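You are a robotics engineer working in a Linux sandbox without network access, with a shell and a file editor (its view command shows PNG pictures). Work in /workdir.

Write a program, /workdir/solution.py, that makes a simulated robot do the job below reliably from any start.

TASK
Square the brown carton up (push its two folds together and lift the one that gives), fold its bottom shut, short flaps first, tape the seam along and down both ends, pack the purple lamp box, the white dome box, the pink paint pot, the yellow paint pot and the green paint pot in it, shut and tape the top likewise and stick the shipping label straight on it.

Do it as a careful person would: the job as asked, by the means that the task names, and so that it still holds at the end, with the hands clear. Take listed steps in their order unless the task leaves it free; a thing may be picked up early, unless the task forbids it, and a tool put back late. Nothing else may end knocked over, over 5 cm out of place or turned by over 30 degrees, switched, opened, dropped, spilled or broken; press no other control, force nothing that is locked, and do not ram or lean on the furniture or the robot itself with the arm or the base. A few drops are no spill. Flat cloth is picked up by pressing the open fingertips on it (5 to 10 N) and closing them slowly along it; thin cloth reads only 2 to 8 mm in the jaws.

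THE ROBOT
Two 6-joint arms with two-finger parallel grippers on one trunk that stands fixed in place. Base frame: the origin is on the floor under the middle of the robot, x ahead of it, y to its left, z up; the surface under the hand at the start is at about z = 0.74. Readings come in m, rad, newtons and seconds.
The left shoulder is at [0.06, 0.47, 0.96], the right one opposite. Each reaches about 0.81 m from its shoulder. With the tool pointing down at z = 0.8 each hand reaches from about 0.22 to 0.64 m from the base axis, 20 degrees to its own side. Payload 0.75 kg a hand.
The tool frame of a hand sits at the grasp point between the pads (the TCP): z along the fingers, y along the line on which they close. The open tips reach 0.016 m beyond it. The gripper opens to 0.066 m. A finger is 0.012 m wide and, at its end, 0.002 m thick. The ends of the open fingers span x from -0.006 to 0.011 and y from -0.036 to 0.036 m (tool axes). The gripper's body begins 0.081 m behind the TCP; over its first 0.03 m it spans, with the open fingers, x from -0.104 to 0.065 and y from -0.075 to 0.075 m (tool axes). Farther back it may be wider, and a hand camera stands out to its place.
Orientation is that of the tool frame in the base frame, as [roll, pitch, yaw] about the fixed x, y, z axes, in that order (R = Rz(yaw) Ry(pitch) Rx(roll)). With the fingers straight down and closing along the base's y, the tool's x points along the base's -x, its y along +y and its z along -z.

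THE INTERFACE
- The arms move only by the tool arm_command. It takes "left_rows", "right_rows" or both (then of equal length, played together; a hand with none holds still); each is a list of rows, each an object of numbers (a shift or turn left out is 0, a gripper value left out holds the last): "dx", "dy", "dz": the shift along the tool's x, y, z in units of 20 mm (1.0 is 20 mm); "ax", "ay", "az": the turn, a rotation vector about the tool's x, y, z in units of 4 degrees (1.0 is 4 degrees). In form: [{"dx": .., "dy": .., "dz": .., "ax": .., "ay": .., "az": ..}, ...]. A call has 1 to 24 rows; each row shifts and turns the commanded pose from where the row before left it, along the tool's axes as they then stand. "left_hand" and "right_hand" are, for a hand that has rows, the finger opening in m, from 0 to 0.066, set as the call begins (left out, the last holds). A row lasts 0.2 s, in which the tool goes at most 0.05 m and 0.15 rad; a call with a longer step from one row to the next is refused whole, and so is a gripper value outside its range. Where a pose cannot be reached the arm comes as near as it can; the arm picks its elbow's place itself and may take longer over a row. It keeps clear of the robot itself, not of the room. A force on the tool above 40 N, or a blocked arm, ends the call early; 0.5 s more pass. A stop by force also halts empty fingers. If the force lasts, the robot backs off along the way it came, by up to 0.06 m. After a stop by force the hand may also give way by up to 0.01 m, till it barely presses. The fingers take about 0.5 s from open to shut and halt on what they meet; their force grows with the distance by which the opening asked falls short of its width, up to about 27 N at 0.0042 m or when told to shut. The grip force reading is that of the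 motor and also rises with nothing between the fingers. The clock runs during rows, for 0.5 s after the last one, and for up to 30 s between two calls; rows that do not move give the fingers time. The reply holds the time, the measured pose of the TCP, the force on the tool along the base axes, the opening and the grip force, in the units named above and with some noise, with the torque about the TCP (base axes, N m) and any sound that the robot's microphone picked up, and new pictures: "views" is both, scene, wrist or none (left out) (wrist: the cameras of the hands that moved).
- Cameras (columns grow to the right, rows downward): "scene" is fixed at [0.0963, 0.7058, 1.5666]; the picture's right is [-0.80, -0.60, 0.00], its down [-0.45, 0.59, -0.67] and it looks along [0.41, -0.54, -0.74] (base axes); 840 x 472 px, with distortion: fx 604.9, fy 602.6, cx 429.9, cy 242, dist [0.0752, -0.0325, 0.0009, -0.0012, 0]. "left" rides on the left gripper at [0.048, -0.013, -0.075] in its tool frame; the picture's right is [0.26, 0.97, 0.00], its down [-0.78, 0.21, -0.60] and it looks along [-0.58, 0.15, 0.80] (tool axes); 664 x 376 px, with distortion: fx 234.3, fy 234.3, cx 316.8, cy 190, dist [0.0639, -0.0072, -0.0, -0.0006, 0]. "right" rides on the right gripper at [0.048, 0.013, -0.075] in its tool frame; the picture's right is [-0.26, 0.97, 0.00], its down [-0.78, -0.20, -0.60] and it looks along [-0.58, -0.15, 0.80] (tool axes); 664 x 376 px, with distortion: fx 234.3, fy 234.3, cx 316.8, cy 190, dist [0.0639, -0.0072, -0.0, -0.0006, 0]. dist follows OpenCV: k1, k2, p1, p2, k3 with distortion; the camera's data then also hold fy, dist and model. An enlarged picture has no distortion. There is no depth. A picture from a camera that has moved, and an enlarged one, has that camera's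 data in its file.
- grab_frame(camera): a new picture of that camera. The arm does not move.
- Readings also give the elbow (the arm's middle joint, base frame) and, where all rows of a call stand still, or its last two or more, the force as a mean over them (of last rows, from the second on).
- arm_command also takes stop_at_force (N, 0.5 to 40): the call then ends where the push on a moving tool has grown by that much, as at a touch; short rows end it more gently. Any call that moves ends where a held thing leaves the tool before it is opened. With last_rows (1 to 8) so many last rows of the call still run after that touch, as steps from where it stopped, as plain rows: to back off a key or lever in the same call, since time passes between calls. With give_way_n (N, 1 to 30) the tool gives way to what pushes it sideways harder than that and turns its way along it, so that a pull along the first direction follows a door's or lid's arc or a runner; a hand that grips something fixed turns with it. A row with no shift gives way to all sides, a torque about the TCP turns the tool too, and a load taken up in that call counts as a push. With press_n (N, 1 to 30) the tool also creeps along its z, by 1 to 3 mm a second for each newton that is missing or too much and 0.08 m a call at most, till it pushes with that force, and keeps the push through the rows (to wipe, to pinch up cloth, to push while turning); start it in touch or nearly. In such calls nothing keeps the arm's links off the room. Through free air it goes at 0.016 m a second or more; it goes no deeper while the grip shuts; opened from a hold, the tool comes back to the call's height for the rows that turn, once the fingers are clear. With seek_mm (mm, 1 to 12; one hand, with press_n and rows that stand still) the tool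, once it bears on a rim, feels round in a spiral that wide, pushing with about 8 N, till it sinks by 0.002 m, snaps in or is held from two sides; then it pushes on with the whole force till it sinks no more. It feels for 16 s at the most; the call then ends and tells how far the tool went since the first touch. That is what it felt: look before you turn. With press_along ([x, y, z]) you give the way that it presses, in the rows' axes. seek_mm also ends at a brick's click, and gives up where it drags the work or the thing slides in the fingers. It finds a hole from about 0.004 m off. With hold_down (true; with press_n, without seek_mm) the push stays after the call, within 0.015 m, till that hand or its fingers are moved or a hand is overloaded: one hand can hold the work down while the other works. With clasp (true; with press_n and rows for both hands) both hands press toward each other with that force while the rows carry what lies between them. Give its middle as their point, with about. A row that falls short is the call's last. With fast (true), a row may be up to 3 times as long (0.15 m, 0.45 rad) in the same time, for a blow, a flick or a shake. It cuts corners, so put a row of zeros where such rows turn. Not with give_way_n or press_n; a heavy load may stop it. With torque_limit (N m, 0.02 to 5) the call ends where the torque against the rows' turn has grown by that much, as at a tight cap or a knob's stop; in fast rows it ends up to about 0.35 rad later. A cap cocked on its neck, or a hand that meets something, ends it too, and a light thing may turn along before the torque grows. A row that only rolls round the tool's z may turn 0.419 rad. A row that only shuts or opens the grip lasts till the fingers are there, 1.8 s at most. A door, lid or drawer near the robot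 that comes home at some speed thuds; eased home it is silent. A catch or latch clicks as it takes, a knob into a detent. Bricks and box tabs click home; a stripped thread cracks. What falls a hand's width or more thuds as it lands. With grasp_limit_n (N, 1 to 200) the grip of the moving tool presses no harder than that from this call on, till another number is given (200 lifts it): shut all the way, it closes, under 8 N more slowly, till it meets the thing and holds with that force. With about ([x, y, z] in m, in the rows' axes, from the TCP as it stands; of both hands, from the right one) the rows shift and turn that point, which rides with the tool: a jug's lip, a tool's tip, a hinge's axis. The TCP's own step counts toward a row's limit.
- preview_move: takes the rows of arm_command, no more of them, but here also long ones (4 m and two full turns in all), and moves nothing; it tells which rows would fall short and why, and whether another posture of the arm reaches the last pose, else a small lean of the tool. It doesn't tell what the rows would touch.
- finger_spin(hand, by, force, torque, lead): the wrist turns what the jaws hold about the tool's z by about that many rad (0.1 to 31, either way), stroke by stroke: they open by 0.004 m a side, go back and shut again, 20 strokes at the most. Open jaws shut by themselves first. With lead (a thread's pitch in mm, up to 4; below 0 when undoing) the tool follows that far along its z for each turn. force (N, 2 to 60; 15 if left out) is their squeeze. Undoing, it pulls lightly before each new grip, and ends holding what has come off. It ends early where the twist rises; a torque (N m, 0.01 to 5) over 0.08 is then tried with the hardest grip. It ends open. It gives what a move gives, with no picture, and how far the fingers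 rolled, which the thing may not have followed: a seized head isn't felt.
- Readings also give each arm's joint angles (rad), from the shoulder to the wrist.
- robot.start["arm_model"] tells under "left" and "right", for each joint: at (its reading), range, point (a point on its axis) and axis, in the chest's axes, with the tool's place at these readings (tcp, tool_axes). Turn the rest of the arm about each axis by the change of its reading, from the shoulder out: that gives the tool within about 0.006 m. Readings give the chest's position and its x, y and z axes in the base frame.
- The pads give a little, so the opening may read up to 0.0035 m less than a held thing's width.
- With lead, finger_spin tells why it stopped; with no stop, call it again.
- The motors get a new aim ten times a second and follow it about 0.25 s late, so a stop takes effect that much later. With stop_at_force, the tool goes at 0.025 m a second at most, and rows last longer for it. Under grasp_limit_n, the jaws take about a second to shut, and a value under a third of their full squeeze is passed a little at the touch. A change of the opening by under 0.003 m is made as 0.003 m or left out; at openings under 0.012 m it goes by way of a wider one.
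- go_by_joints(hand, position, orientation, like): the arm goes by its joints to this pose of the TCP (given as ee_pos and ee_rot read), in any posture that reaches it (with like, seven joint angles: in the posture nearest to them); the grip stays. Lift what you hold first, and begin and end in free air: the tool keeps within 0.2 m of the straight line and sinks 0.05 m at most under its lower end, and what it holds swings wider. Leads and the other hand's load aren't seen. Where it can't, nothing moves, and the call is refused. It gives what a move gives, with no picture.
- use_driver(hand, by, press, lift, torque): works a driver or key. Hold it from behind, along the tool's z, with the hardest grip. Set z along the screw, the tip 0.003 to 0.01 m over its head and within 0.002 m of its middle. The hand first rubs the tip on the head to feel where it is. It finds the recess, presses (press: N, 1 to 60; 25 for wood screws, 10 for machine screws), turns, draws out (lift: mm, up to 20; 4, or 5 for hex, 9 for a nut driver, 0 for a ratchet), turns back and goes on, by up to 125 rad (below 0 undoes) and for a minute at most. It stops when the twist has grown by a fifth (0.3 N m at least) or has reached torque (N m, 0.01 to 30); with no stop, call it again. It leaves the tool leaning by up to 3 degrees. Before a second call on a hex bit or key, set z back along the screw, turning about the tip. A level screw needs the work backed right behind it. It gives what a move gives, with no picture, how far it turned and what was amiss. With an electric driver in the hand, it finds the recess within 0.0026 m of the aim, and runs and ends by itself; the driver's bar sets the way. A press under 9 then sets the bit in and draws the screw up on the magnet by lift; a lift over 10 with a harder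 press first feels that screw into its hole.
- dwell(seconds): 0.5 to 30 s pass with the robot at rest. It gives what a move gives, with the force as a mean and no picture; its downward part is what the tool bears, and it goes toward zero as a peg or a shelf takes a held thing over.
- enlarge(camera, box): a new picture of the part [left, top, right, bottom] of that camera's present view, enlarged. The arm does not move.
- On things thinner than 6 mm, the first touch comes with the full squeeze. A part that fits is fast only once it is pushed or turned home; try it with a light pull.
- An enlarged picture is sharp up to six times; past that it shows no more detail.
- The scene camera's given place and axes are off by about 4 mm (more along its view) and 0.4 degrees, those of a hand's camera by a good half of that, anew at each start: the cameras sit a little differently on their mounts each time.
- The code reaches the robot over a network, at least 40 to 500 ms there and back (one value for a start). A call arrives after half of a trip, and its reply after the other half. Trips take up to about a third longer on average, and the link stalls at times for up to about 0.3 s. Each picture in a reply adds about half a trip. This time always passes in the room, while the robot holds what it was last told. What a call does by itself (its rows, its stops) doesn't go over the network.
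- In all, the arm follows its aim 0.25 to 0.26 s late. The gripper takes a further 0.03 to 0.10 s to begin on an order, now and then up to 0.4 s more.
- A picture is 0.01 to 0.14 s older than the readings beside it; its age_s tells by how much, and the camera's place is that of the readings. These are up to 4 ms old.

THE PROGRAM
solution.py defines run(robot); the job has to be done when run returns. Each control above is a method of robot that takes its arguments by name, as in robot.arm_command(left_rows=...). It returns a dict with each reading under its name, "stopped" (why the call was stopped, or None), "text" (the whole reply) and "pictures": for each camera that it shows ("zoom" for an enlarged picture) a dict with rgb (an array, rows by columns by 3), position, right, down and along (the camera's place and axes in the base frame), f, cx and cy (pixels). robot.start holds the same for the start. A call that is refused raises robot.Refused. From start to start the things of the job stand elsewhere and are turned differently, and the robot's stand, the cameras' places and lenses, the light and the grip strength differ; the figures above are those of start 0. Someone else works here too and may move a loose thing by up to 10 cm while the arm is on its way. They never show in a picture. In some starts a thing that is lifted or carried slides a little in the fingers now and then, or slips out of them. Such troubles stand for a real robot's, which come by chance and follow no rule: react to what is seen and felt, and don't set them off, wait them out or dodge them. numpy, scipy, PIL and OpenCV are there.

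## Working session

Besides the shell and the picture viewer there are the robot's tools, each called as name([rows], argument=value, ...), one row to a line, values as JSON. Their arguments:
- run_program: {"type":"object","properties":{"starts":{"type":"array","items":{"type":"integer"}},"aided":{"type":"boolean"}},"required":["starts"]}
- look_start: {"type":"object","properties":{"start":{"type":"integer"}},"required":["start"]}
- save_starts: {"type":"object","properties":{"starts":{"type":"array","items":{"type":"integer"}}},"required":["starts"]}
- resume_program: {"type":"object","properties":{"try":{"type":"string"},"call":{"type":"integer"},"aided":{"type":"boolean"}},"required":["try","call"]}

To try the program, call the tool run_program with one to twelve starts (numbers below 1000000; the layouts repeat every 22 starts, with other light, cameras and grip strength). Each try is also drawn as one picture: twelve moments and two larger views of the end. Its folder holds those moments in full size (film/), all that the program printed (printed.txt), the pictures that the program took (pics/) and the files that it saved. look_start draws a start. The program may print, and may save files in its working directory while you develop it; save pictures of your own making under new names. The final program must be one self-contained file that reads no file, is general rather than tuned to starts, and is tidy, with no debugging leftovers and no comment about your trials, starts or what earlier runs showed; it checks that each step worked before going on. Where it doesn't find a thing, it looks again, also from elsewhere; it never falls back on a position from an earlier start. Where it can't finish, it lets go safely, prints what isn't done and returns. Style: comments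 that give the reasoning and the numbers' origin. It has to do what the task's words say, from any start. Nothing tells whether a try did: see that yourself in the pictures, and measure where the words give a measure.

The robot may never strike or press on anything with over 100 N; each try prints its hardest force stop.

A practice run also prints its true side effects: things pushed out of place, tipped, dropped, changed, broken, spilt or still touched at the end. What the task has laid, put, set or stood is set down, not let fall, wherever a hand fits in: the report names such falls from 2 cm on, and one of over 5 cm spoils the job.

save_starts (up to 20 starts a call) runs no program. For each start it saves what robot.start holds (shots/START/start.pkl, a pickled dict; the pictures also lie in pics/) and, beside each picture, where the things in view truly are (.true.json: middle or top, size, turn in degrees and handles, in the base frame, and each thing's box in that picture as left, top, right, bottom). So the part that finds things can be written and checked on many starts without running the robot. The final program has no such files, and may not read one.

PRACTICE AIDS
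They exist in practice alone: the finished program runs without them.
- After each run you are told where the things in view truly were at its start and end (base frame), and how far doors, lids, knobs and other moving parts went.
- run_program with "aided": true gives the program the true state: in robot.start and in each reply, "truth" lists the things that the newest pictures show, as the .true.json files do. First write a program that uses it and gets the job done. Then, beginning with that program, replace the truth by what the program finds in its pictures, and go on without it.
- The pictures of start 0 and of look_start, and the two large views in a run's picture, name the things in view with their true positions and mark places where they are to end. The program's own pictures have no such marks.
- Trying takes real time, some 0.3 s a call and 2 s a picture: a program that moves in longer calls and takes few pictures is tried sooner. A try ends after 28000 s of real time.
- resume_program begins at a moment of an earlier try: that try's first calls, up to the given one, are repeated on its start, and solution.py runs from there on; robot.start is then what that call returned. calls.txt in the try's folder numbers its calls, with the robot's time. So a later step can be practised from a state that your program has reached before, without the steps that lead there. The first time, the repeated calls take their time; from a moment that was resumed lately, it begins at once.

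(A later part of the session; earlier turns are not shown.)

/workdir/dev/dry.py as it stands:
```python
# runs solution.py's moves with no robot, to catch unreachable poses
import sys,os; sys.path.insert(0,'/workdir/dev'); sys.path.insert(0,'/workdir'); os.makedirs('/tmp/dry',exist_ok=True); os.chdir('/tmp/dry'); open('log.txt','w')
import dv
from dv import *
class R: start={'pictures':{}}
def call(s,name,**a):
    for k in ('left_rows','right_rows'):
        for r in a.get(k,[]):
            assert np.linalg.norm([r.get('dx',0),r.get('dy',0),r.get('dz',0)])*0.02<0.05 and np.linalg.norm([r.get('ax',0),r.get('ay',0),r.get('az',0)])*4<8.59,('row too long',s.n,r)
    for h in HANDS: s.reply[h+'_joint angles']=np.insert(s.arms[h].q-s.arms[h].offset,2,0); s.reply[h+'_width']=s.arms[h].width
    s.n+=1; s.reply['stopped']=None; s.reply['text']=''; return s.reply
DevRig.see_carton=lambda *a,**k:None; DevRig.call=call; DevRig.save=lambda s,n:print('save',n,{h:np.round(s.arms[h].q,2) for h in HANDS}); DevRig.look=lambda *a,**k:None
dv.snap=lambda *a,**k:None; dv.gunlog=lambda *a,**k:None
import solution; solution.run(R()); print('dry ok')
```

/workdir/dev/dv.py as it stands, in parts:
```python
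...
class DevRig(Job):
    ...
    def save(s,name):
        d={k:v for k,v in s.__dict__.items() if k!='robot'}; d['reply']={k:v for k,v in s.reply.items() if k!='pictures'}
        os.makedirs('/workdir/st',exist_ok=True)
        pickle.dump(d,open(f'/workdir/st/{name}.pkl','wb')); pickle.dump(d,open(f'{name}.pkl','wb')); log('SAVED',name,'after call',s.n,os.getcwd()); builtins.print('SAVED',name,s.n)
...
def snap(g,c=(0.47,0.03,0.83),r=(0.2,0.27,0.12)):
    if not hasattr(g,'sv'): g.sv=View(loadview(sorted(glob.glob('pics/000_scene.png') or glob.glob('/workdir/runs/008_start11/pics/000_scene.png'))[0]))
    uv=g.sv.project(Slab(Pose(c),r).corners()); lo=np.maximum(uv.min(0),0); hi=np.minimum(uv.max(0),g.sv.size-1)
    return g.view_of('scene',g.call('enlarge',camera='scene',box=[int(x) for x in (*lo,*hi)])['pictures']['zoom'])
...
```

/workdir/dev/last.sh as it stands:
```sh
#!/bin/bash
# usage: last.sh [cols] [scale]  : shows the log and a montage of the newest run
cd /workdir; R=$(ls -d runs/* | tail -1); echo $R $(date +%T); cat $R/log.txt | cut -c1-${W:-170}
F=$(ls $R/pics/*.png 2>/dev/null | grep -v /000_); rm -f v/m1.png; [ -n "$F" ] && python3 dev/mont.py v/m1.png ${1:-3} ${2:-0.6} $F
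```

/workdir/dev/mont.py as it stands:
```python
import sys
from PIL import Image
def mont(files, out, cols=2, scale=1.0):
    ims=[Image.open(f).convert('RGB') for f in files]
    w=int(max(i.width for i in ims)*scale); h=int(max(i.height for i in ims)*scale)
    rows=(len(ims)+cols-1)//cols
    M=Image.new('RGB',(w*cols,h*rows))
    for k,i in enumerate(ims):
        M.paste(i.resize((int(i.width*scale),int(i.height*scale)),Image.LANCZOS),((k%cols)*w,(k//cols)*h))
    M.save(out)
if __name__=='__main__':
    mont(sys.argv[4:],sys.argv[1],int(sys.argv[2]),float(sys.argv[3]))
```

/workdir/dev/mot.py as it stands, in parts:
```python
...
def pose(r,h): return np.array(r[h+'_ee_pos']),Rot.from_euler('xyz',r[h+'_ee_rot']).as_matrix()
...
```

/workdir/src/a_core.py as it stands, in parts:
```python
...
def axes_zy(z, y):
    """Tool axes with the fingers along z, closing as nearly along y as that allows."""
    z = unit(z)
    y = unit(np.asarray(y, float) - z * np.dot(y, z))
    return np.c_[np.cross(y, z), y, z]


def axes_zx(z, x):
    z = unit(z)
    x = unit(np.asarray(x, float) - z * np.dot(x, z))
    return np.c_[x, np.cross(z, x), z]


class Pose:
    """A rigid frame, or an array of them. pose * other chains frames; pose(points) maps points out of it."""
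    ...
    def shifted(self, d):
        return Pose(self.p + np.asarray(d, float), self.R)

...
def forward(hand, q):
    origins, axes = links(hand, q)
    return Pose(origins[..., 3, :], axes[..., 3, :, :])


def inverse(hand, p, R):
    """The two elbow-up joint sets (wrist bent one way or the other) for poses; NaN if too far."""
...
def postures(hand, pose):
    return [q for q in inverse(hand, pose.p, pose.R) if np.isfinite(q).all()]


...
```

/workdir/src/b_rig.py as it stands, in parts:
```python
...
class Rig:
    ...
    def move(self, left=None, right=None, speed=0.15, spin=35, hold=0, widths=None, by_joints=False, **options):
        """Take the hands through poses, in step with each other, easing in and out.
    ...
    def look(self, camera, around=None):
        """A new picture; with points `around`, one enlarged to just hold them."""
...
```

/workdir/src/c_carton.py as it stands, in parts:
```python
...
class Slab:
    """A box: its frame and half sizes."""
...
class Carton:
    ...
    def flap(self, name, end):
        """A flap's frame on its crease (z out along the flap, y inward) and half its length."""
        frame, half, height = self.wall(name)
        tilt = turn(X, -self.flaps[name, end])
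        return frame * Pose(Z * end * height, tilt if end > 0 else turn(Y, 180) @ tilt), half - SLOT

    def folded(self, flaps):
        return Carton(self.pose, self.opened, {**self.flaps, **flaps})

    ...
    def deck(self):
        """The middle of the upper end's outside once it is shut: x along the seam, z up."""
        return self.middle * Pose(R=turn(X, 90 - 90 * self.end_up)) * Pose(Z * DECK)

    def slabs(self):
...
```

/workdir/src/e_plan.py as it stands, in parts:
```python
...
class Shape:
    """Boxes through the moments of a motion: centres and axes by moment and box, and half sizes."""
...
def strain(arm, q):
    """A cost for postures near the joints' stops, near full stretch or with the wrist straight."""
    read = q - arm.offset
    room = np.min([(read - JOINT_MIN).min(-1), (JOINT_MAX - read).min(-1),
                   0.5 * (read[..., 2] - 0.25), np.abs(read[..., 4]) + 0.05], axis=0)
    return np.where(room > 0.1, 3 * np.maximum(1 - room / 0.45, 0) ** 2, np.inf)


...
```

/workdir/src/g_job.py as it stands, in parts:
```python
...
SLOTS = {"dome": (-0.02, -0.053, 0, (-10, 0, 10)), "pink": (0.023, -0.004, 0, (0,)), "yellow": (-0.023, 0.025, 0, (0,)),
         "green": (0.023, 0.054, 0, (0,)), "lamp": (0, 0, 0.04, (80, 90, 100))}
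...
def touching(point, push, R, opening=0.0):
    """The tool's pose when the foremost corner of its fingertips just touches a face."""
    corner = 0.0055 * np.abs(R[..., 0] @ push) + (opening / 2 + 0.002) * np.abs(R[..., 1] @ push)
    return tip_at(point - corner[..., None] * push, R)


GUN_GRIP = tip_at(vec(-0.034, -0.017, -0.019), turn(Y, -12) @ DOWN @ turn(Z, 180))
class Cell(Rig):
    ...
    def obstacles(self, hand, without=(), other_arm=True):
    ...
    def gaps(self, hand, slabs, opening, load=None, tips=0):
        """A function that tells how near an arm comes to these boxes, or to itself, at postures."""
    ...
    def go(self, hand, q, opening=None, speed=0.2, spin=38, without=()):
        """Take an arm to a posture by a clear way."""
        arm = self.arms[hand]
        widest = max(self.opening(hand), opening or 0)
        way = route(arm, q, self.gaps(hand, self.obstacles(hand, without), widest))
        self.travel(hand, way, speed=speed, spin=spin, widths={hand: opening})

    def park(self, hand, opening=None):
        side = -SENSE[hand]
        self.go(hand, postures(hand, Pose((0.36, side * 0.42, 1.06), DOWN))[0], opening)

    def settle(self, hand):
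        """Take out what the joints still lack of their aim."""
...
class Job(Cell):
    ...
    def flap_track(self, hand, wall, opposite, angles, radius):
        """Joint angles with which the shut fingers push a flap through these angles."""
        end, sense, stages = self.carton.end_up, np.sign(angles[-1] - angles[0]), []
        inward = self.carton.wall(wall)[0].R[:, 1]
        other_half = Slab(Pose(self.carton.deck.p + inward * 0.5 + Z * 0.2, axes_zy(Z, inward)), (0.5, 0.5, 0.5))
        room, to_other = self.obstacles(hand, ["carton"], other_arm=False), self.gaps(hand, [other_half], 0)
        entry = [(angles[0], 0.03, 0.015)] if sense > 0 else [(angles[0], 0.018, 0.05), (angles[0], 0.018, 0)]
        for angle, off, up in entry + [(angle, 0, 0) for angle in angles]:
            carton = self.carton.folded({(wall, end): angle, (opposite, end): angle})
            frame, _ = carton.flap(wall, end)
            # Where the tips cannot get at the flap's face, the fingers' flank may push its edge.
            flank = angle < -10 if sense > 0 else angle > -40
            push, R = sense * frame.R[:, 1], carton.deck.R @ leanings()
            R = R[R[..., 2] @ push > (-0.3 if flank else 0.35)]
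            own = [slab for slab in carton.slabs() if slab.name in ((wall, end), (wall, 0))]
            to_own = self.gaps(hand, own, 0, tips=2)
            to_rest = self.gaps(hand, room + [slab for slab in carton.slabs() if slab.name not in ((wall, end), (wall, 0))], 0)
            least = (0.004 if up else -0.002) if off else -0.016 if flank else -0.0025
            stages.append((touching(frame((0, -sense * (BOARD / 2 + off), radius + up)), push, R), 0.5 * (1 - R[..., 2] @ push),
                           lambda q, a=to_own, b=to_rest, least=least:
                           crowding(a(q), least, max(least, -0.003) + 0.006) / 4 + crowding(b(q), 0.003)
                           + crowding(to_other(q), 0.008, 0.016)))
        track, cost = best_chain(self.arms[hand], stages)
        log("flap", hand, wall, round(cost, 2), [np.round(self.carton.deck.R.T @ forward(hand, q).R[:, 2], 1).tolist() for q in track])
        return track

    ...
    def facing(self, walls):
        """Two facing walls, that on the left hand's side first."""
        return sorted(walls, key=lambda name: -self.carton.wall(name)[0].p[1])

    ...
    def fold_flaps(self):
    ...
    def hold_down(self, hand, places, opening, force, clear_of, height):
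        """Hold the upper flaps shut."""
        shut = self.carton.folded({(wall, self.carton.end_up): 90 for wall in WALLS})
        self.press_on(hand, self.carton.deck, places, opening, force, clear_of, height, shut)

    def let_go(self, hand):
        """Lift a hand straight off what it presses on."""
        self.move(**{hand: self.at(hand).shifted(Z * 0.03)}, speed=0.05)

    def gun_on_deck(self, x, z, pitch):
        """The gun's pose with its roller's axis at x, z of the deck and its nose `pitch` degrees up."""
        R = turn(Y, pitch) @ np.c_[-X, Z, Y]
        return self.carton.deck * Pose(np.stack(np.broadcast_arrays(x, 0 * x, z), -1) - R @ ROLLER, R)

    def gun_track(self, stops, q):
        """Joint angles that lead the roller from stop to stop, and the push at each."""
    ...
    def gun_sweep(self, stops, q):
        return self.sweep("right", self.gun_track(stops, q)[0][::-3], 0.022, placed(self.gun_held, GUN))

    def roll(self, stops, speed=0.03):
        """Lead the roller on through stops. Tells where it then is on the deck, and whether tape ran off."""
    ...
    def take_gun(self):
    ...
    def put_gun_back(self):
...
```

resume_program(try="060_start11", call=176, aided=true)

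```text
start 11: the program ran to its end; ended at 765 s after 87 calls; force stops 0; side effects: none; picture: runs/061_start11/film.png
truly, at the start (base frame, m): brown carton middle [0.48, 0.085, 0.742], turned -90.0 degrees; purple lamp box middle [0.445, -0.481, 0.756], turned 147.0 degrees; brown carton inside top [0.435, 0.085, 0.828], turned -90.0 degrees; white dome box middle [0.313, -0.424, 0.76], turned 169.0 degrees; pink paint pot middle [0.404, 0.252, 0.76], turned 4.0 degrees; yellow paint pot middle [0.43, 0.347, 0.76], turned -136.0 degrees; green paint pot middle [0.457, 0.494, 0.76], turned -67.0 degrees; shipping label middle [0.555, 0.34, 0.815], turned -90.0 degrees; brown carton back bottom flap middle [0.386, -0.085, 0.752], turned to 0.0 degrees (shut 90.0, open 0.0); brown carton left bottom flap middle [0.39, 0.12, 0.749], turned to 0.0 degrees (shut 90.0, open 0.0); label feeder middle [0.581, 0.34, 0.777], turned -90.0 degrees; brown carton right bottom flap middle [0.39, -0.12, 0.745], turned to -0.0 degrees (shut 90.0, open 0.0); brown carton left wall middle [0.48, 0.12, 0.749], turned to 2.0 degrees (shut 90.0, open 0.0); brown carton front bottom flap middle [0.386, 0.085, 0.742], turned to 0.0 degrees (shut 90.0, open 0.0); brown carton back wall middle [0.48, -0.085, 0.752], turned to 178.0 degrees (shut 90.0, open 0.0); brown carton right wall middle [0.48, -0.12, 0.745], turned to 2.0 degrees (shut 90.0, open 0.0)
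truly, at the end (base frame, m): brown carton middle [0.442, 0.066, 0.792], turned -42.0 degrees; purple lamp box middle [0.386, 0.002, 0.802], turned -132.0 degrees; white dome box middle [0.436, 0.027, 0.766], turned 128.0 degrees; yellow paint pot middle [0.388, -0.036, 0.766], turned -171.0 degrees; green paint pot middle [0.335, -0.026, 0.766], turned -152.0 degrees; shipping label middle [0.555, 0.34, 0.815], turned -90.0 degrees; label feeder middle [0.581, 0.34, 0.777], turned -90.0 degrees; red tape gun middle [0.56, -0.338, 0.769], turned 1.0 degrees; brown carton back top flap middle [0.312, -0.088, 0.876], turned to -40.6 degrees (shut 90.0, open 0.0); brown carton left top flap middle [0.297, 0.079, 0.882], turned to 1.9 degrees (shut 90.0, open 0.0); brown carton front top flap middle [0.462, 0.088, 0.874], turned to -44.3 degrees (shut 90.0, open 0.0); brown carton right top flap middle [0.477, -0.082, 0.882], turned to -0.0 degrees (shut 90.0, open 0.0); brown carton left wall middle [0.295, 0.08, 0.792], turned to 87.9 degrees (shut 90.0, open 0.0); brown carton back wall middle [0.331, -0.067, 0.792], turned to 92.1 degrees (shut 90.0, open 0.0); brown carton right wall middle [0.477, -0.082, 0.792], turned to 87.9 degrees (shut 90.0, open 0.0)
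truly, parts that move: brown carton back bottom flap turns from 90 (shut) to 0 (open) degrees: 0 at the start, 0 to 90.3 on the way, 90 at the end; brown carton left bottom flap turns from 90 (shut) to 0 (open) degrees: 0 at the start, 0 to 90 on the way, 89.8 at the end; brown carton right bottom flap turns from 90 (shut) to 0 (open) degrees: -0 at the start, -0 to 90.2 on the way, 89.8 at the end; brown carton left wall turns from 90 (shut) to 0 (open) degrees: 2 at the start, 2 to 87.9 on the way, 87.9 at the end; brown carton front bottom flap turns from 90 (shut) to 0 (open) degrees: 0 at the start, 0 to 90.2 on the way, 90.1 at the end; brown carton back wall turns from 90 (shut) to 0 (open) degrees: 178 at the start, 92.1 to 178 on the way, 92.1 at the end; brown carton right wall turns from 90 (shut) to 0 (open) degrees: 2 at the start, 2 to 87.9 on the way, 87.9 at the end; brown carton right top flap turns from 90 (shut) to 0 (open) degrees: -0 at the start, -0 to -0 on the way, -0 at the end
SAVED splayed 186
SAVED packed 263
```

```bash
cd /workdir && W=200 dev/last.sh 3 0.62 | sed 's/ q=.*//; s/ eq=.*//' | grep -v '^ \[' | grep -v '^  carry\|^flap'
```

```text
runs/061_start11 09:33:03
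[pushed] n=180 t=579.0
   l p=[0.471 0.109 0.879] e=[-7 -9  4] a=[-1.1  0.3 -0.7] F=[-2 -6  5] w=0.0
   r p=[ 0.293 -0.113  0.882] e=[1 0 7] a=[ 0.9 -0.2 -0.8] F=[5 7 4] w=0.0
   CARTON  n=180: c=[0.442, 0.066, 0.792] yaw=-42.0 tilt=90 Bb=90 Fb=90 Lb=90 Bt=-70 Ft=-72 Lt=2 Rt=-0 Bw=92 Lw=88
[splayed] n=182 t=597.9
   l p=[0.445 0.084 0.958] e=[-4  0 -2] a=[-0.   0.4 -0.4] F=[ 0  0 -5] w=0.0
   r p=[ 0.316 -0.082  0.959] e=[-3 -2 -1] a=[-0.3  0.5 -0.5] F=[ 0 -1 -3] w=0.0
   CARTON  n=182: c=[0.442, 0.066, 0.792] yaw=-42.0 tilt=90 Bb=90 Fb=90 Bt=-41 Ft=-44 Lt=2 Rt=-0 Bw=92 Lw=88 Rw=88
   truth carton [ 0.3863 -0.0008  0.7922] x [-0.745  0.667  0.   ] z [ 0. -0.  1.] 87.9
SAVED splayed after call 186 /workdir/runs/061_start11
[gripped dome] n=189 t=616.2
   l p=[0.356 0.421 1.06 ] e=[-4  1  0] a=[-0.   0.3  0.2] F=[ 2 -1 -1] w=0.0
   r p=[ 0.313 -0.429  0.781] e=[ 1 -1  0] a=[ 0.9  0.1 -0.4] F=[1 0 6] w=0.05
   CARTON  n=189: c=[0.442, 0.066, 0.792] yaw=-42.0 tilt=90 Bb=90 Rb=90 Bt=-41 Lt=2 Rt=-0 Bw=92 Rw=88
[placed] n=196 t=632.3
   l p=[0.355 0.421 1.061] e=[-5  1  1] a=[-0.1  0.1  0.2] F=[ 2 -1  0] w=0.0
   r p=[0.438 0.022 0.791] e=[ 5 -1  3] a=[-0.1 -0.2 -0.2] F=[-4 -5  1] w=0.05
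   CARTON  n=196: c=[0.442, 0.066, 0.792] yaw=-42.0 tilt=90 Bb=90 Fb=90 Lb=90 Rb=90 Ft=-44 Rt=-0 Bw=92 Lw=88 Rw=88
   truth carton [ 0.3863 -0.0006  0.7925] x [-0.745  0.667  0.001] z [ 0.    -0.001  1.   ] 87.9
{'lamp': [-364.0, 319.0, -89.0], 'pink': [155.0, -200.0, -86.0], 'yellow': [199.0, -288.0, -86.0], 'green': [277.0, -415.0, -86.0], 'dome': [-19.0, -54.0, -79.0]}
[gripped pink] n=206 t=650.5
   l p=[0.405 0.257 0.779] e=[-2  1 -2] a=[0.5 0.3 0.2] F=[-3  2  0] w=0.0465
   r p=[ 0.364 -0.423  1.063] e=[ 4 -3  3] a=[0.2 0.3 0.3] F=[-1  1  0] w=0.0592
   CARTON  n=206: c=[0.442, 0.066, 0.792] yaw=-42.0 tilt=90 Bb=90 Fb=90 Lb=90 Rb=90 Ft=-44 Lt=2 Bw=92 Lw=88
[placed] n=213 t=664.6
   l p=[0.382 0.02  0.79 ] e=[5 2 2] a=[-0.  -0.2  0.3] F=[ 1 -3  1] w=0.0465
   r p=[ 0.364 -0.423  1.063] e=[ 4 -3  3] a=[0.2 0.4 0.3] F=[ 0 -1  0] w=0.0592
   CARTON  n=213: c=[0.442, 0.066, 0.792] yaw=-42.0 tilt=90 Bb=90 Fb=90 Lb=90 Rb=90 Ft=-44 Lt=2 Bw=92 Lw=88 Rw=88
   truth carton [ 0.3863 -0.0009  0.7924] x [-0.745  0.667 -0.   ] z [-0.  0.  1.] 87.9
{'lamp': [-364.0, 319.0, -89.0], 'yellow': [199.0, -288.0, -85.0], 'green': [277.0, -416.0, -85.0], 'dome': [-19.0, -55.0, -79.0], 'pink': [22.0, -10.0, -79.0]}
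[gripped yellow] n=220 t=678.9
   l p=[0.43  0.347 0.782] e=[ 1 -1  0] a=[-0.1 -0.3  0.1] F=[2 0 8] w=0.0462
   r p=[ 0.365 -0.423  1.063] e=[ 5 -3  3] a=[0.1 0.3 0.3] F=[-1  0  0] w=0.0592
   CARTON  n=220: c=[0.442, 0.066, 0.792] yaw=-42.0 tilt=90 Fb=90 Lb=90 Bt=-41 Ft=-44 Lt=2 Lw=88
[placed] n=227 t=692.9
   l p=[ 0.391 -0.034  0.791] e=[4 0 2] a=[-0.4 -0.2  0.7] F=[ 2 -3  0] w=0.0462
   r p=[ 0.365 -0.423  1.063] e=[ 5 -3  3] a=[0.1 0.4 0.3] F=[0 0 0] w=0.0592
   CARTON  n=227: c=[0.442, 0.066, 0.792] yaw=-42.0 tilt=90 Bb=90 Fb=90 Lb=90 Rb=90 Bt=-41 Rt=-0 Bw=92 Rw=88
   truth carton [ 0.3863 -0.0007  0.7924] x [-0.745  0.667  0.   ] z [-0.    -0.001  1.   ] 87.9
{'lamp': [-364.0, 319.0, -89.0], 'green': [277.0, -416.0, -86.0], 'dome': [-19.0, -54.0, -79.0], 'pink': [21.0, -10.0, -79.0], 'yellow': [-25.0, 25.0, -79.0]}
[gripped green] n=235 t=708.4
   l p=[0.455 0.497 0.78 ] e=[ 0  0 -1] a=[ 0.1  0.1 -0.1] F=[0 0 3] w=0.0465
   r p=[ 0.365 -0.423  1.063] e=[ 5 -3  3] a=[0.1 0.4 0.4] F=[0 0 0] w=0.0592
   CARTON  n=235: c=[0.442, 0.066, 0.792] yaw=-42.0 tilt=90 Bt=-41 Ft=-44 Rt=-0 Bw=92 Lw=88 Rw=88
[placed] n=242 t=723.5
   l p=[ 0.341 -0.022  0.792] e=[5 1 4] a=[ 0.1 -0.5  0.4] F=[-7  8  0] w=0.0465
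   r p=[ 0.365 -0.423  1.063] e=[ 5 -3  3] a=[0.1 0.4 0.5] F=[0 1 1] w=0.0592
   CARTON  n=242: c=[0.442, 0.066, 0.792] yaw=-42.0 tilt=90 Bb=90 Fb=90 Lb=90 Rb=90 Bt=-41 Lt=2 Rt=-0 Bw=92 Lw=88 Rw=88
   truth carton [ 0.3864 -0.0008  0.7924] x [-0.745  0.667  0.   ] z [-0.    -0.001  1.   ] 87.9
{'lamp': [-364.0, 319.0, -89.0], 'dome': [-19.0, -54.0, -79.0], 'pink': [21.0, -10.0, -79.0], 'yellow': [-25.0, 25.0, -79.0], 'green': [21.0, 53.0, -79.0]}
[gripped lamp] n=252 t=742.5
   l p=[0.361 0.424 1.062] e=[1 4 2] a=[ 0.2 -0.7  0.8] F=[2 1 1] w=0.0556
   r p=[ 0.445 -0.481  0.771] e=[-2  0 -3] a=[-0.2  0.4 -0.4] F=[1 0 2] w=0.035
   CARTON  n=252: c=[0.442, 0.066, 0.792] yaw=-42.0 tilt=90 Rb=90 Bt=-41 Ft=-44 Lt=2 Rt=-0 Bw=92 Lw=88 Rw=88
[placed] n=259 t=757.0
   l p=[0.36  0.424 1.062] e=[0 4 2] a=[ 0.2 -0.8  0.9] F=[1 0 0] w=0.0556
   r p=[0.388 0.    0.823] e=[1 0 2] a=[ 0.3 -0.1 -0.4] F=[1 1 1] w=0.035
   CARTON  n=259: c=[0.442, 0.066, 0.792] yaw=-42.0 tilt=90 Bb=90 Fb=90 Lb=90 Rb=90 Bt=-41 Ft=-44 Lt=2 Bw=92 Lw=88 Rw=88
   truth carton [ 0.3864 -0.0007  0.7924] x [-0.745  0.667  0.   ] z [-0.    -0.001  1.   ] 87.9
{'dome': [-19.0, -54.0, -79.0], 'pink': [21.0, -10.0, -79.0], 'yellow': [-25.0, 25.0, -79.0], 'green': [21.0, 53.0, -79.0], 'lamp': [2.0, -2.0, -43.0]}
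SAVED packed after call 263 /workdir/runs/061_start11
```

View /workdir/v/m1.png

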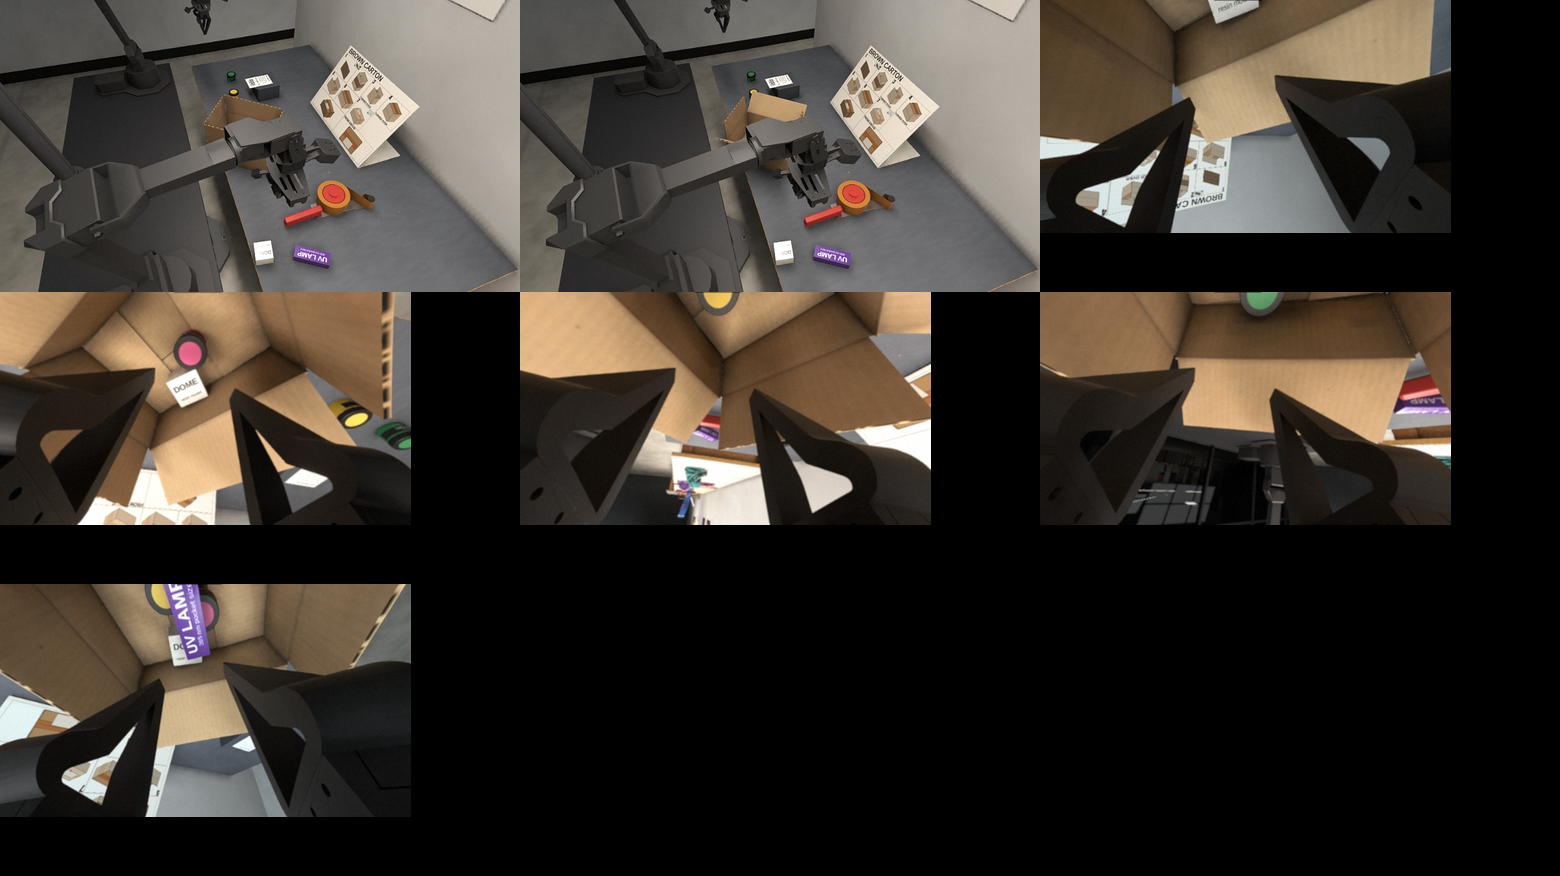

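```bash
cd /workdir
cat >> src/g_job.py <<'E'

    def tape(self):
        """Lay one strip from down the far end, along the seam, to down the near end, and cut it."""
        start, middle = (-0.158, -0.026, -157, 0, 0), (-0.03, 0.012, -90, 0, 0)
        first = [start, (-0.136, -0.007, -157, 0, 0), (-0.124, 0.02, -130, 0, 0), (-0.105, 0.012, -105, 0, 0), middle]
        second = [middle, (0.03, 0.012, -78, 0, 0), (0.11, 0.012, -60, 0, 0), (0.13, 0.005, -45, 0, 0),
                  (0.136, -0.01, -27, 0, 0), (0.136, -0.044, -27, 0, 0), (0.15, -0.044, -60, 0, 0)]
        q = min(postures("right", self.gun_on_deck(np.array(start[0]), *start[1:3]) * GUN_GRIP), key=lambda q: abs(q[3]))
        self.park("right")
        self.hold_down("left", [(x, 0, 0) for x in (0.05, 0.065, 0.08, 0.095)], OPEN, 18, self.gun_sweep(first, q), 0.075)
        self.note("hold")
        self.take_gun()
        self.go("right", self.gun_track([start], q)[0][0], speed=0.12, spin=25)
        self.settle("right")
        self.stop = start
        self.save("pre")
        for k, force in enumerate((5, 7, 9, 11)):
            roller, ran = self.roll([(-0.136, -0.026 + 0.003 * k + dz, -157, force, 0) for dz in (0, 0.004)])
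            if ran:
                break
        x = np.clip(roller[0], -0.142, -0.13)
        self.roll([(x, -0.007, -157, force, 0), (x, 0.008, -145, 5, 0)])
        self.roll([(x + 0.012, 0.021, -128, 0, 0), (x + 0.028, 0.019, -108, 0, 0)])
        z = np.clip(self.roll([(x + 0.034, 0.012, -98, 0, -7)])[0][2], 0.006, 0.018)
        self.roll([(-0.06, z, -90, 0, -7), (-0.03, z, -90, 0, -7)], 0.04)
        self.let_go("left")
        self.hold_down("left", [(x, y, 0) for x in (0.02, 0.05, 0.08) for y in (-0.052, -0.064)], 0.0, 16,
                       self.gun_sweep(second, self.right.q), 0.03)
        self.note("hold2")
        self.save("hop")
        self.roll([(0.03, z, -78, 0, -7), (0.07, z, -72, 0, -7), (0.112, z, -64, 0, -7)], 0.04)
        self.roll([(0.125, z, -52, 0, 0), (0.143, 0.006, -38, 0, 0), (0.144, -0.010, -28, 0, 0)])
        x = np.clip(self.roll([(0.136, -0.010, -27, -6, 0)])[0][0], 0.13, 0.142)
        self.roll([(x, -0.044, -27, -6, 0)])
        for pitch in (36, 44, 52, 58, 64):
            a = np.radians(pitch)
            self.roll([(x + max(0, 0.025 * np.sin(a) - 0.011 * np.cos(a) - 0.012), -0.044, -pitch, -3.5, 0)])
            if "snap" in self.heard:
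                break
        self.roll([(x + 0.035, -0.035, -pitch, 0, 0)])
        self.move(right=self.right.aim.shifted(Z * 0.07), speed=0.08)
        self.let_go("left")
        self.park("left")
        self.put_gun_back()
        self.park("right")
E
cat > solution.py <<'E'
import sys; sys.path.insert(0,'/workdir/dev')
from dv import *
def run(robot):
    g=DevRig(robot,'/workdir/runs/061_start11/packed.pkl')
    for k in SLOTS: g.things.pop(k)
    g.fold_flaps(); g.look('scene'); g.save('roof')
    for k in SLOTS: g.things.pop(k,None)
    g.tape(); g.note('taped'); g.see_carton(); snap(g,(0.39,0,0.8),(0.14,0.14,0.05)); g.save('taped')
E
time python3 dev/dry.py; cut -c1-220 /tmp/dry/log.txt | grep -v '^   [lrC]' | cut -c1-250 | grep -v roller
```

```text
flap left left 1.69 [[-0.5, -0.0, -0.9], [-0.5, 0.0, -0.9], [-0.5, -0.0, -0.9], [-0.5, -0.0, -0.9], [-0.5, -0.0, -0.9], [-0.3, -0.0, -0.9], [-0.2, 0.0, -1.0], [-0.2, 0.0, -1.0], [0.0, -0.0, -1.0], [-0.0, 0.0, -1.0]]Traceback (most recent call last):
  File "/workdir/dev/dry.py", line 14, in <module>
    import solution; solution.run(R()); print('dry ok')
                     ~~~~~~~~~~~~^^^^^
  File "/workdir/solution.py", line 6, in run
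    g.fold_flaps(); g.look('scene'); g.save('roof')
    ~~~~~~~~~~~~^^
  File "/workdir/src/g_job.py", line 231, in fold_flaps
    self.push_flaps(self.facing(("left", "right")), (-5, 20, 45, 70, 90, 110, 125, 140, 152), 0.05, 90, 15)
    ~~~~~~~~~~~~~~~^^^^^^^^^^^^^^^^^^^^^^^^^^^^^^^^^^^^^^^^^^^^^^^^^^^^^^^^^^^^^^^^^^^^^^^^^^^^^^^^^^^^^^^^
  File "/workdir/src/g_job.py", line 210, in push_flaps
    "right": self.flap_track("right", *walls[::-1], angles, radius)}
             ~~~~~~~~~~~~~~~^^^^^^^^^^^^^^^^^^^^^^^^^^^^^^^^^^^^^^^
  File "/workdir/src/g_job.py", line 203, in flap_track
    track, cost = best_chain(self.arms[hand], stages)
                  ~~~~~~~~~~^^^^^^^^^^^^^^^^^^^^^^^^^
  File "/workdir/src/e_plan.py", line 136, in best_chain
    raise Trouble(f"the {arm.hand} hand finds no room")
dv.Trouble: the right hand finds no room

real	0m7.244s
user	0m4.700s
sys	0m2.722s
```

```bash
cd /workdir && cat > /tmp/dbg.py <<'E'
import sys; sys.path.insert(0,'/workdir/dev')
import dv
from dv import *
class R: start={'pictures':{}}
g=DevRig(R(),'/workdir/runs/061_start11/packed.pkl')
for k in SLOTS: g.things.pop(k)
print([ (s.name,s.pose.p,s.half) for s in g.room])
def bc(arm,stages,keep=2500):
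    for poses,price,cost in stages:
        q = inverse(arm.hand, poses.p, poses.R).reshape(-1, 6); own=strain(arm,q); al=np.isfinite(own); c=cost(q[al]); i=np.argmin(c+own[al])
        print(len(q),al.sum(),np.isfinite(c).sum(),np.min(c+own[al]).round(2),np.round(q[al][i],2),np.round(g.carton.deck.R.T@forward(arm.hand,q[al][i]).R[:,2],2))
    return np.array([arm.q]),0
dv.best_chain=bc
w=g.facing(("left","right"))
g.flap_track('right',*w[::-1],(-5, 20, 45, 70, 90, 110, 125, 140, 152),0.05)
g.carton=g.carton.folded({('left',1):90,('right',1):90})
w=g.facing(("front","back"))
for h,w in (('left',w),('right',w[::-1])): print(h); g.flap_track(h,*w,(-49,-34,-19,-5,20,45,70,97),0.06)
E
cd /tmp/dry && python3 /tmp/dbg.py
```

```text
[('table', array([0.695, 0.   , 0.67 ]), array([0.505, 0.9  , 0.07 ])), ('platform', array([-0.0525,  0.    ,  0.716 ]), array([0.2475, 0.7   , 0.116 ])), ('', array([0.8 , 0.  , 0.87]), array([0.1 , 0.25, 0.13])), ('', array([0.8 , 0.  , 0.87]), array([0.1 , 0.25, 0.13]))]
1344 515 515 0.0 [0.41 0.54 1.65 1.37 0.8  2.01] [ 0.44 -0.73 -0.53]
1344 546 363 0.0 [ 0.41  0.76  1.27 -2.04 -1.25  0.42] [ 0.73 -0.44 -0.53]
2352 1032 900 0.0 [0.47 0.61 1.56 1.24 0.94 1.21] [ 0.59 -0.59 -0.55]
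3744 1628 947 0.0 [0.51 0.61 1.6  1.28 0.9  1.43] [ 0.59 -0.59 -0.55]
4896 2274 687 0.0 [0.5  0.75 1.41 1.18 1.12 1.63] [ 0.73 -0.44 -0.53]
5424 2524 555 0.0 [ 0.58  0.76  1.27  0.88  1.11 -1.46] [ 0.63 -0.31 -0.71]
4896 2302 318 0.44 [0.63 0.83 1.11 0.59 1.2  1.4 ] [ 0.5  -0.17 -0.85]
4224 1935 119 1.86 [ 0.63  0.85  1.11  0.6   1.19 -1.74] [ 0.5  -0.17 -0.85]
3312 1522 12 9.05 [ 0.74  0.8   1.15  0.22  1.04 -0.2 ] [ 0.17 -0.17 -0.97]
2784 1308 0 inf [ 0.88  0.61  1.88 -2.45  0.29  0.86] [-0.15 -0.76 -0.63]
left
1296 629 567 0.0 [0.45 0.64 1.36 0.7  1.05 2.52] [-0.33  0.49 -0.81]
1296 668 615 0.37 [ 0.49  0.49  1.7  -1.95 -0.69  2.29] [-0.61  0.46 -0.64]
2160 1104 1009 0.1 [0.41 0.66 1.47 1.18 1.12 0.62] [-0.44  0.73 -0.53]
2784 1369 1279 0.0 [0.44 0.7  1.31 1.01 1.24 0.87] [-0.3   0.75 -0.59]
1344 723 531 0.0 [0.47 0.69 1.32 1.02 1.23 0.37] [-0.3   0.75 -0.59]
2400 1289 1032 0.0 [0.7  0.64 1.15 0.38 1.21 1.17] [-0.17  0.34 -0.92]
3696 1858 783 0.0 [0.75 0.65 1.16 0.38 1.16 0.68] [-0.17  0.34 -0.92]
4848 2475 634 0.0 [0.71 0.7  1.21 0.59 1.12 0.54] [-0.17  0.5  -0.85]
5424 2753 425 0.18 [ 0.67  0.78  1.23  0.8   1.13 -0.68] [-0.16  0.64 -0.75]
right
1296 1213 1044 0.0 [0.74 0.16 2.51 2.19 0.68 2.3 ] [ 0.44 -0.73 -0.53]
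1296 1217 1090 0.3 [ 1.11  0.15  2.47  0.45 -0.55 -0.25] [ 0.   -0.87 -0.5 ]
2160 2002 1768 0.07 [ 1.09  0.13  2.42  0.48 -0.49 -0.3 ] [ 0.   -0.87 -0.5 ]
2784 2507 2280 0.0 [ 1.08  0.13  2.37  0.51 -0.44 -0.34] [-0.   -0.87 -0.5 ]
1344 1265 915 0.0 [0.76 0.19 2.25 1.94 0.56 1.85] [ 0.44 -0.73 -0.53]
2400 2168 1725 0.0 [0.77 0.26 2.14 1.88 0.54 2.45] [ 0.44 -0.73 -0.53]
3696 2936 1280 0.0 [0.77 0.34 2.05 1.88 0.54 2.45] [ 0.44 -0.73 -0.53]
4848 2919 908 0.0 [0.78 0.43 2.   1.94 0.54 2.39] [ 0.44 -0.73 -0.53]
5424 2920 570 0.13 [ 1.08  0.47  1.81  2.14 -0.37 -1.25] [-0.16 -0.64 -0.75]
```

```bash
cd /workdir && cat > /tmp/dbg.py <<'E'
import sys; sys.path.insert(0,'/workdir/dev')
import dv
from dv import *
class R: start={'pictures':{}}
g=DevRig(R(),'/workdir/runs/061_start11/packed.pkl')
for k in SLOTS: g.things.pop(k)
c=g.carton.folded({('left',1):152,('right',1):152})
for hand,wall,s in (('left','left',-1),('right','right',1)):
    fr,_=c.flap(wall,1); push=fr.R[:,1]
    R=c.deck.R@axes_zx(-Z,X*s); P=touching(fr((0,-0.002,0.05)),push,R); print(c.deck.inv()(P.p),R[:,2]@push)
    for q in postures(hand,P):
        sh=Shape.arm(hand,q,0,tips=2)
        print(np.round(q,2),strain(g.arms[hand],q),{sl.name:round(float(sh.gaps(Shape.of([sl]))[0]),4) for sl in c.slabs()+g.obstacles(hand,['carton'],False) if sh.gaps(Shape.of([sl]))[0]<0.02})
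        inward=c.wall(wall)[0].R[:,1]
        print(sh.gaps(Shape.of([Slab(Pose(c.deck.p + inward * 0.5 + Z * 0.2, axes_zy(Z, inward)), (0.5, 0.5, 0.5))])))
E
cd /tmp/dry && python3 /tmp/dbg.py
```

```text
[ 0.0969 -0.001  -0.0309] 0.46947156278589064
[ 1.01  0.62  1.5  -0.    1.03 -2.86] 1.45057409466022 {('left', 0): 0.0051, ('left', 1): -0.0003}
[0.0329]
[ 1.01  0.62  1.5   3.14 -1.03  0.28] inf {('left', 0): 0.0051, ('left', 1): -0.0003}
[0.0329]
[-0.0969  0.001  -0.0309] 0.4694715627858907
[0.79 0.93 0.89 0.   1.31 1.52] 0.3890874368987418 {('right', 0): 0.0051, ('right', 1): -0.0003}
[0.0046]
[ 0.79  0.93  0.89 -3.14 -1.31 -1.62] inf {('right', 0): 0.0051, ('right', 1): -0.0003}
[0.0046]
```

```bash
cd /workdir && python3 - <<'E'
s=open('src/g_job.py').read()
s=s.replace('''        other_half = Slab(Pose(self.carton.deck.p + inward * 0.5 + Z * 0.2, axes_zy(Z, inward)), (0.5, 0.5, 0.5))
        room, to_other = self.obstacles(hand, ["carton"], other_arm=False), self.gaps(hand, [other_half], 0)
''','''        other_half = Slab(Pose(self.carton.deck.p + inward * 0.2 + Z * 0.1, axes_zy(Z, inward)), (0.15, 0.2, 0.25))
        room, to_other = self.obstacles(hand, ["carton"], other_arm=False), self.gaps(hand, [other_half], 0)
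''')
open('src/g_job.py','w').write(s)
E
time python3 dev/dry.py; cut -c1-220 /tmp/dry/log.txt | grep -v '^   [lrC]' | cut -c1-250 | grep -v roller
```

```text
save roof {'left': array([0.58, 0.71, 1.16, 0.92, 1.35, 1.17]), 'right': array([ 1.04,  0.21,  2.1 ,  0.7 , -0.27, -0.58])}
save pre {'left': array([ 1.05,  0.46,  1.76, -0.34,  0.5 ,  0.58]), 'right': array([ 0.15,  0.94,  1.43, -1.09, -1.05,  1.84])}
save hop {'left': array([0.65, 0.81, 1.13, 0.53, 1.32, 1.86]), 'right': array([ 0.85,  0.24,  1.93,  0.02, -0.36, -0.04])}
save taped {'left': array([ 0.17, -0.18,  1.77,  0.  ,  1.55,  0.17]), 'right': array([ 0.17, -0.18,  1.77,  0.  ,  1.55,  0.17])}
dry ok
flap left left 1.69 [[-0.5, -0.0, -0.9], [-0.5, 0.0, -0.9], [-0.5, -0.0, -0.9], [-0.5, -0.0, -0.9], [-0.5, -0.0, -0.9], [-0.3, -0.0, -0.9], [-0.2, 0.0, -1.0], [-0.2, 0.0, -1.0], [0.0, -0.0, -1.0], [-0.0, 0.0, -1.0]]
flap right right 1.52 [[0.7, -0.4, -0.5], [0.7, -0.4, -0.5], [0.6, -0.3, -0.7], [0.6, -0.3, -0.7], [0.5, -0.2, -0.9], [0.3, -0.2, -0.9], [0.3, -0.2, -0.9], [0.2, -0.2, -1.0], [0.2, -0.2, -1.0], [-0.0, -0.2, -1.0]]
[pushed] n=268 t=764.7
[short] n=270 t=764.7
flap left front 0.98 [[-0.2, 0.6, -0.8], [-0.2, 0.8, -0.6], [-0.2, 0.8, -0.6], [-0.2, 0.8, -0.6], [-0.2, 0.8, -0.6], [-0.2, 0.8, -0.6], [-0.2, 0.8, -0.6], [-0.2, 0.6, -0.8], [-0.2, 0.6, -0.8]]
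flap right back 1.58 [[-0.0, -0.9, -0.5], [0.0, -0.9, -0.5], [0.0, -0.9, -0.5], [0.0, -0.9, -0.5], [0.0, -0.9, -0.5], [0.0, -0.9, -0.5], [0.0, -0.9, -0.5], [0.0, -0.9, -0.5], [-0.0, -0.8, -0.6]]
[pushed] n=278 t=764.7
[long] n=280 t=764.7
hold 0.5351380024059846 (0.05, 0, 0) [-0.5    0.    -0.866] [ 1.0493  0.4264  1.7515 -0.3431  0.4872  0.5844]
[hold] n=286 t=764.7
gun -3 0.4208714325214544 [ 0.2716  0.6093  1.7454 -0.113   0.5899 -2.7474]
hold 0.7458710917359204 (0.02, -0.064, 0) [ 0.     0.5   -0.866] [0.6517 0.7791 1.1255 0.5395 1.3215 1.8575]
[hold2] n=310 t=764.7
[taped] n=335 t=764.7
real	0m40.888s
user	0m18.568s
sys	0m22.335s
```

resume_program(try="061_start11", call=263, aided=true)

```text
start 11: the program ran to its end; ended at 1043 s after 73 calls; force stops 0; side effects: none; picture: runs/062_start11/film.png
truly, at the start (base frame, m): brown carton middle [0.48, 0.085, 0.742], turned -90.0 degrees; purple lamp box middle [0.445, -0.481, 0.756], turned 147.0 degrees; brown carton inside top [0.435, 0.085, 0.828], turned -90.0 degrees; white dome box middle [0.313, -0.424, 0.76], turned 169.0 degrees; pink paint pot middle [0.404, 0.252, 0.76], turned 4.0 degrees; yellow paint pot middle [0.43, 0.347, 0.76], turned -136.0 degrees; green paint pot middle [0.457, 0.494, 0.76], turned -67.0 degrees; shipping label middle [0.555, 0.34, 0.815], turned -90.0 degrees; brown carton back bottom flap middle [0.386, -0.085, 0.752], turned to 0.0 degrees (shut 90.0, open 0.0); brown carton left bottom flap middle [0.39, 0.12, 0.749], turned to 0.0 degrees (shut 90.0, open 0.0); label feeder middle [0.581, 0.34, 0.777], turned -90.0 degrees; brown carton right bottom flap middle [0.39, -0.12, 0.745], turned to -0.0 degrees (shut 90.0, open 0.0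); brown carton left wall middle [0.48, 0.12, 0.749], turned to 2.0 degrees (shut 90.0, open 0.0); brown carton front bottom flap middle [0.386, 0.085, 0.742], turned to 0.0 degrees (shut 90.0, open 0.0); brown carton back wall middle [0.48, -0.085, 0.752], turned to 178.0 degrees (shut 90.0, open 0.0); brown carton right wall middle [0.48, -0.12, 0.745], turned to 2.0 degrees (shut 90.0, open 0.0)
truly, at the end (base frame, m): brown carton middle [0.441, 0.066, 0.792], turned -41.0 degrees; pink paint pot middle [0.376, 0.02, 0.766], turned -40.0 degrees; yellow paint pot middle [0.387, -0.033, 0.766], turned -168.0 degrees; green paint pot middle [0.334, -0.026, 0.766], turned -151.0 degrees; shipping label middle [0.555, 0.34, 0.815], turned -90.0 degrees; red tape gun middle [0.555, -0.338, 0.769], turned -1.0 degrees; label feeder middle [0.581, 0.34, 0.777], turned -90.0 degrees; brown carton left top flap middle [0.327, 0.052, 0.839], turned to 89.7 degrees (shut 90.0, open 0.0); brown carton right top flap middle [0.444, -0.053, 0.839], turned to 89.7 degrees (shut 90.0, open 0.0); brown carton back top flap middle [0.357, -0.034, 0.843], turned to 90.0 degrees (shut 90.0, open 0.0); brown carton left wall middle [0.294, 0.08, 0.792], turned to 88.9 degrees (shut 90.0, open 0.0); brown carton back wall middle [0.329, -0.066, 0.792], turned to 91.1 degrees (shut 90.0, open 0.0); brown carton right wall middle [0.477, -0.081, 0.792], turned to 88.9 degrees (shut 90.0, open 0.0)
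truly, parts that move: brown carton back bottom flap turns from 90 (shut) to 0 (open) degrees: 0 at the start, 0 to 0 on the way, 0 at the end; brown carton left bottom flap turns from 90 (shut) to 0 (open) degrees: 0 at the start, 0 to 0 on the way, 0 at the end; brown carton right bottom flap turns from 90 (shut) to 0 (open) degrees: -0 at the start, -0 to 89.9 on the way, 89.7 at the end; brown carton left wall turns from 90 (shut) to 0 (open) degrees: 2 at the start, 2 to 89 on the way, 88.9 at the end; brown carton front bottom flap turns from 90 (shut) to 0 (open) degrees: 0 at the start, 0 to 0 on the way, 0 at the end; brown carton back wall turns from 90 (shut) to 0 (open) degrees: 178 at the start, 91 to 178 on the way, 91.1 at the end; brown carton right wall turns from 90 (shut) to 0 (open) degrees: 2 at the start, 2 to 89 on the way, 88.9 at the end; brown carton left top flap turns from 90 (shut) to 0 (open) degrees: 1.9 at the start, 1.9 to 138.3 on the way, 89.7 at the end
SAVED roof 281
SAVED pre 301
SAVED hop 311
SAVED taped 336
```

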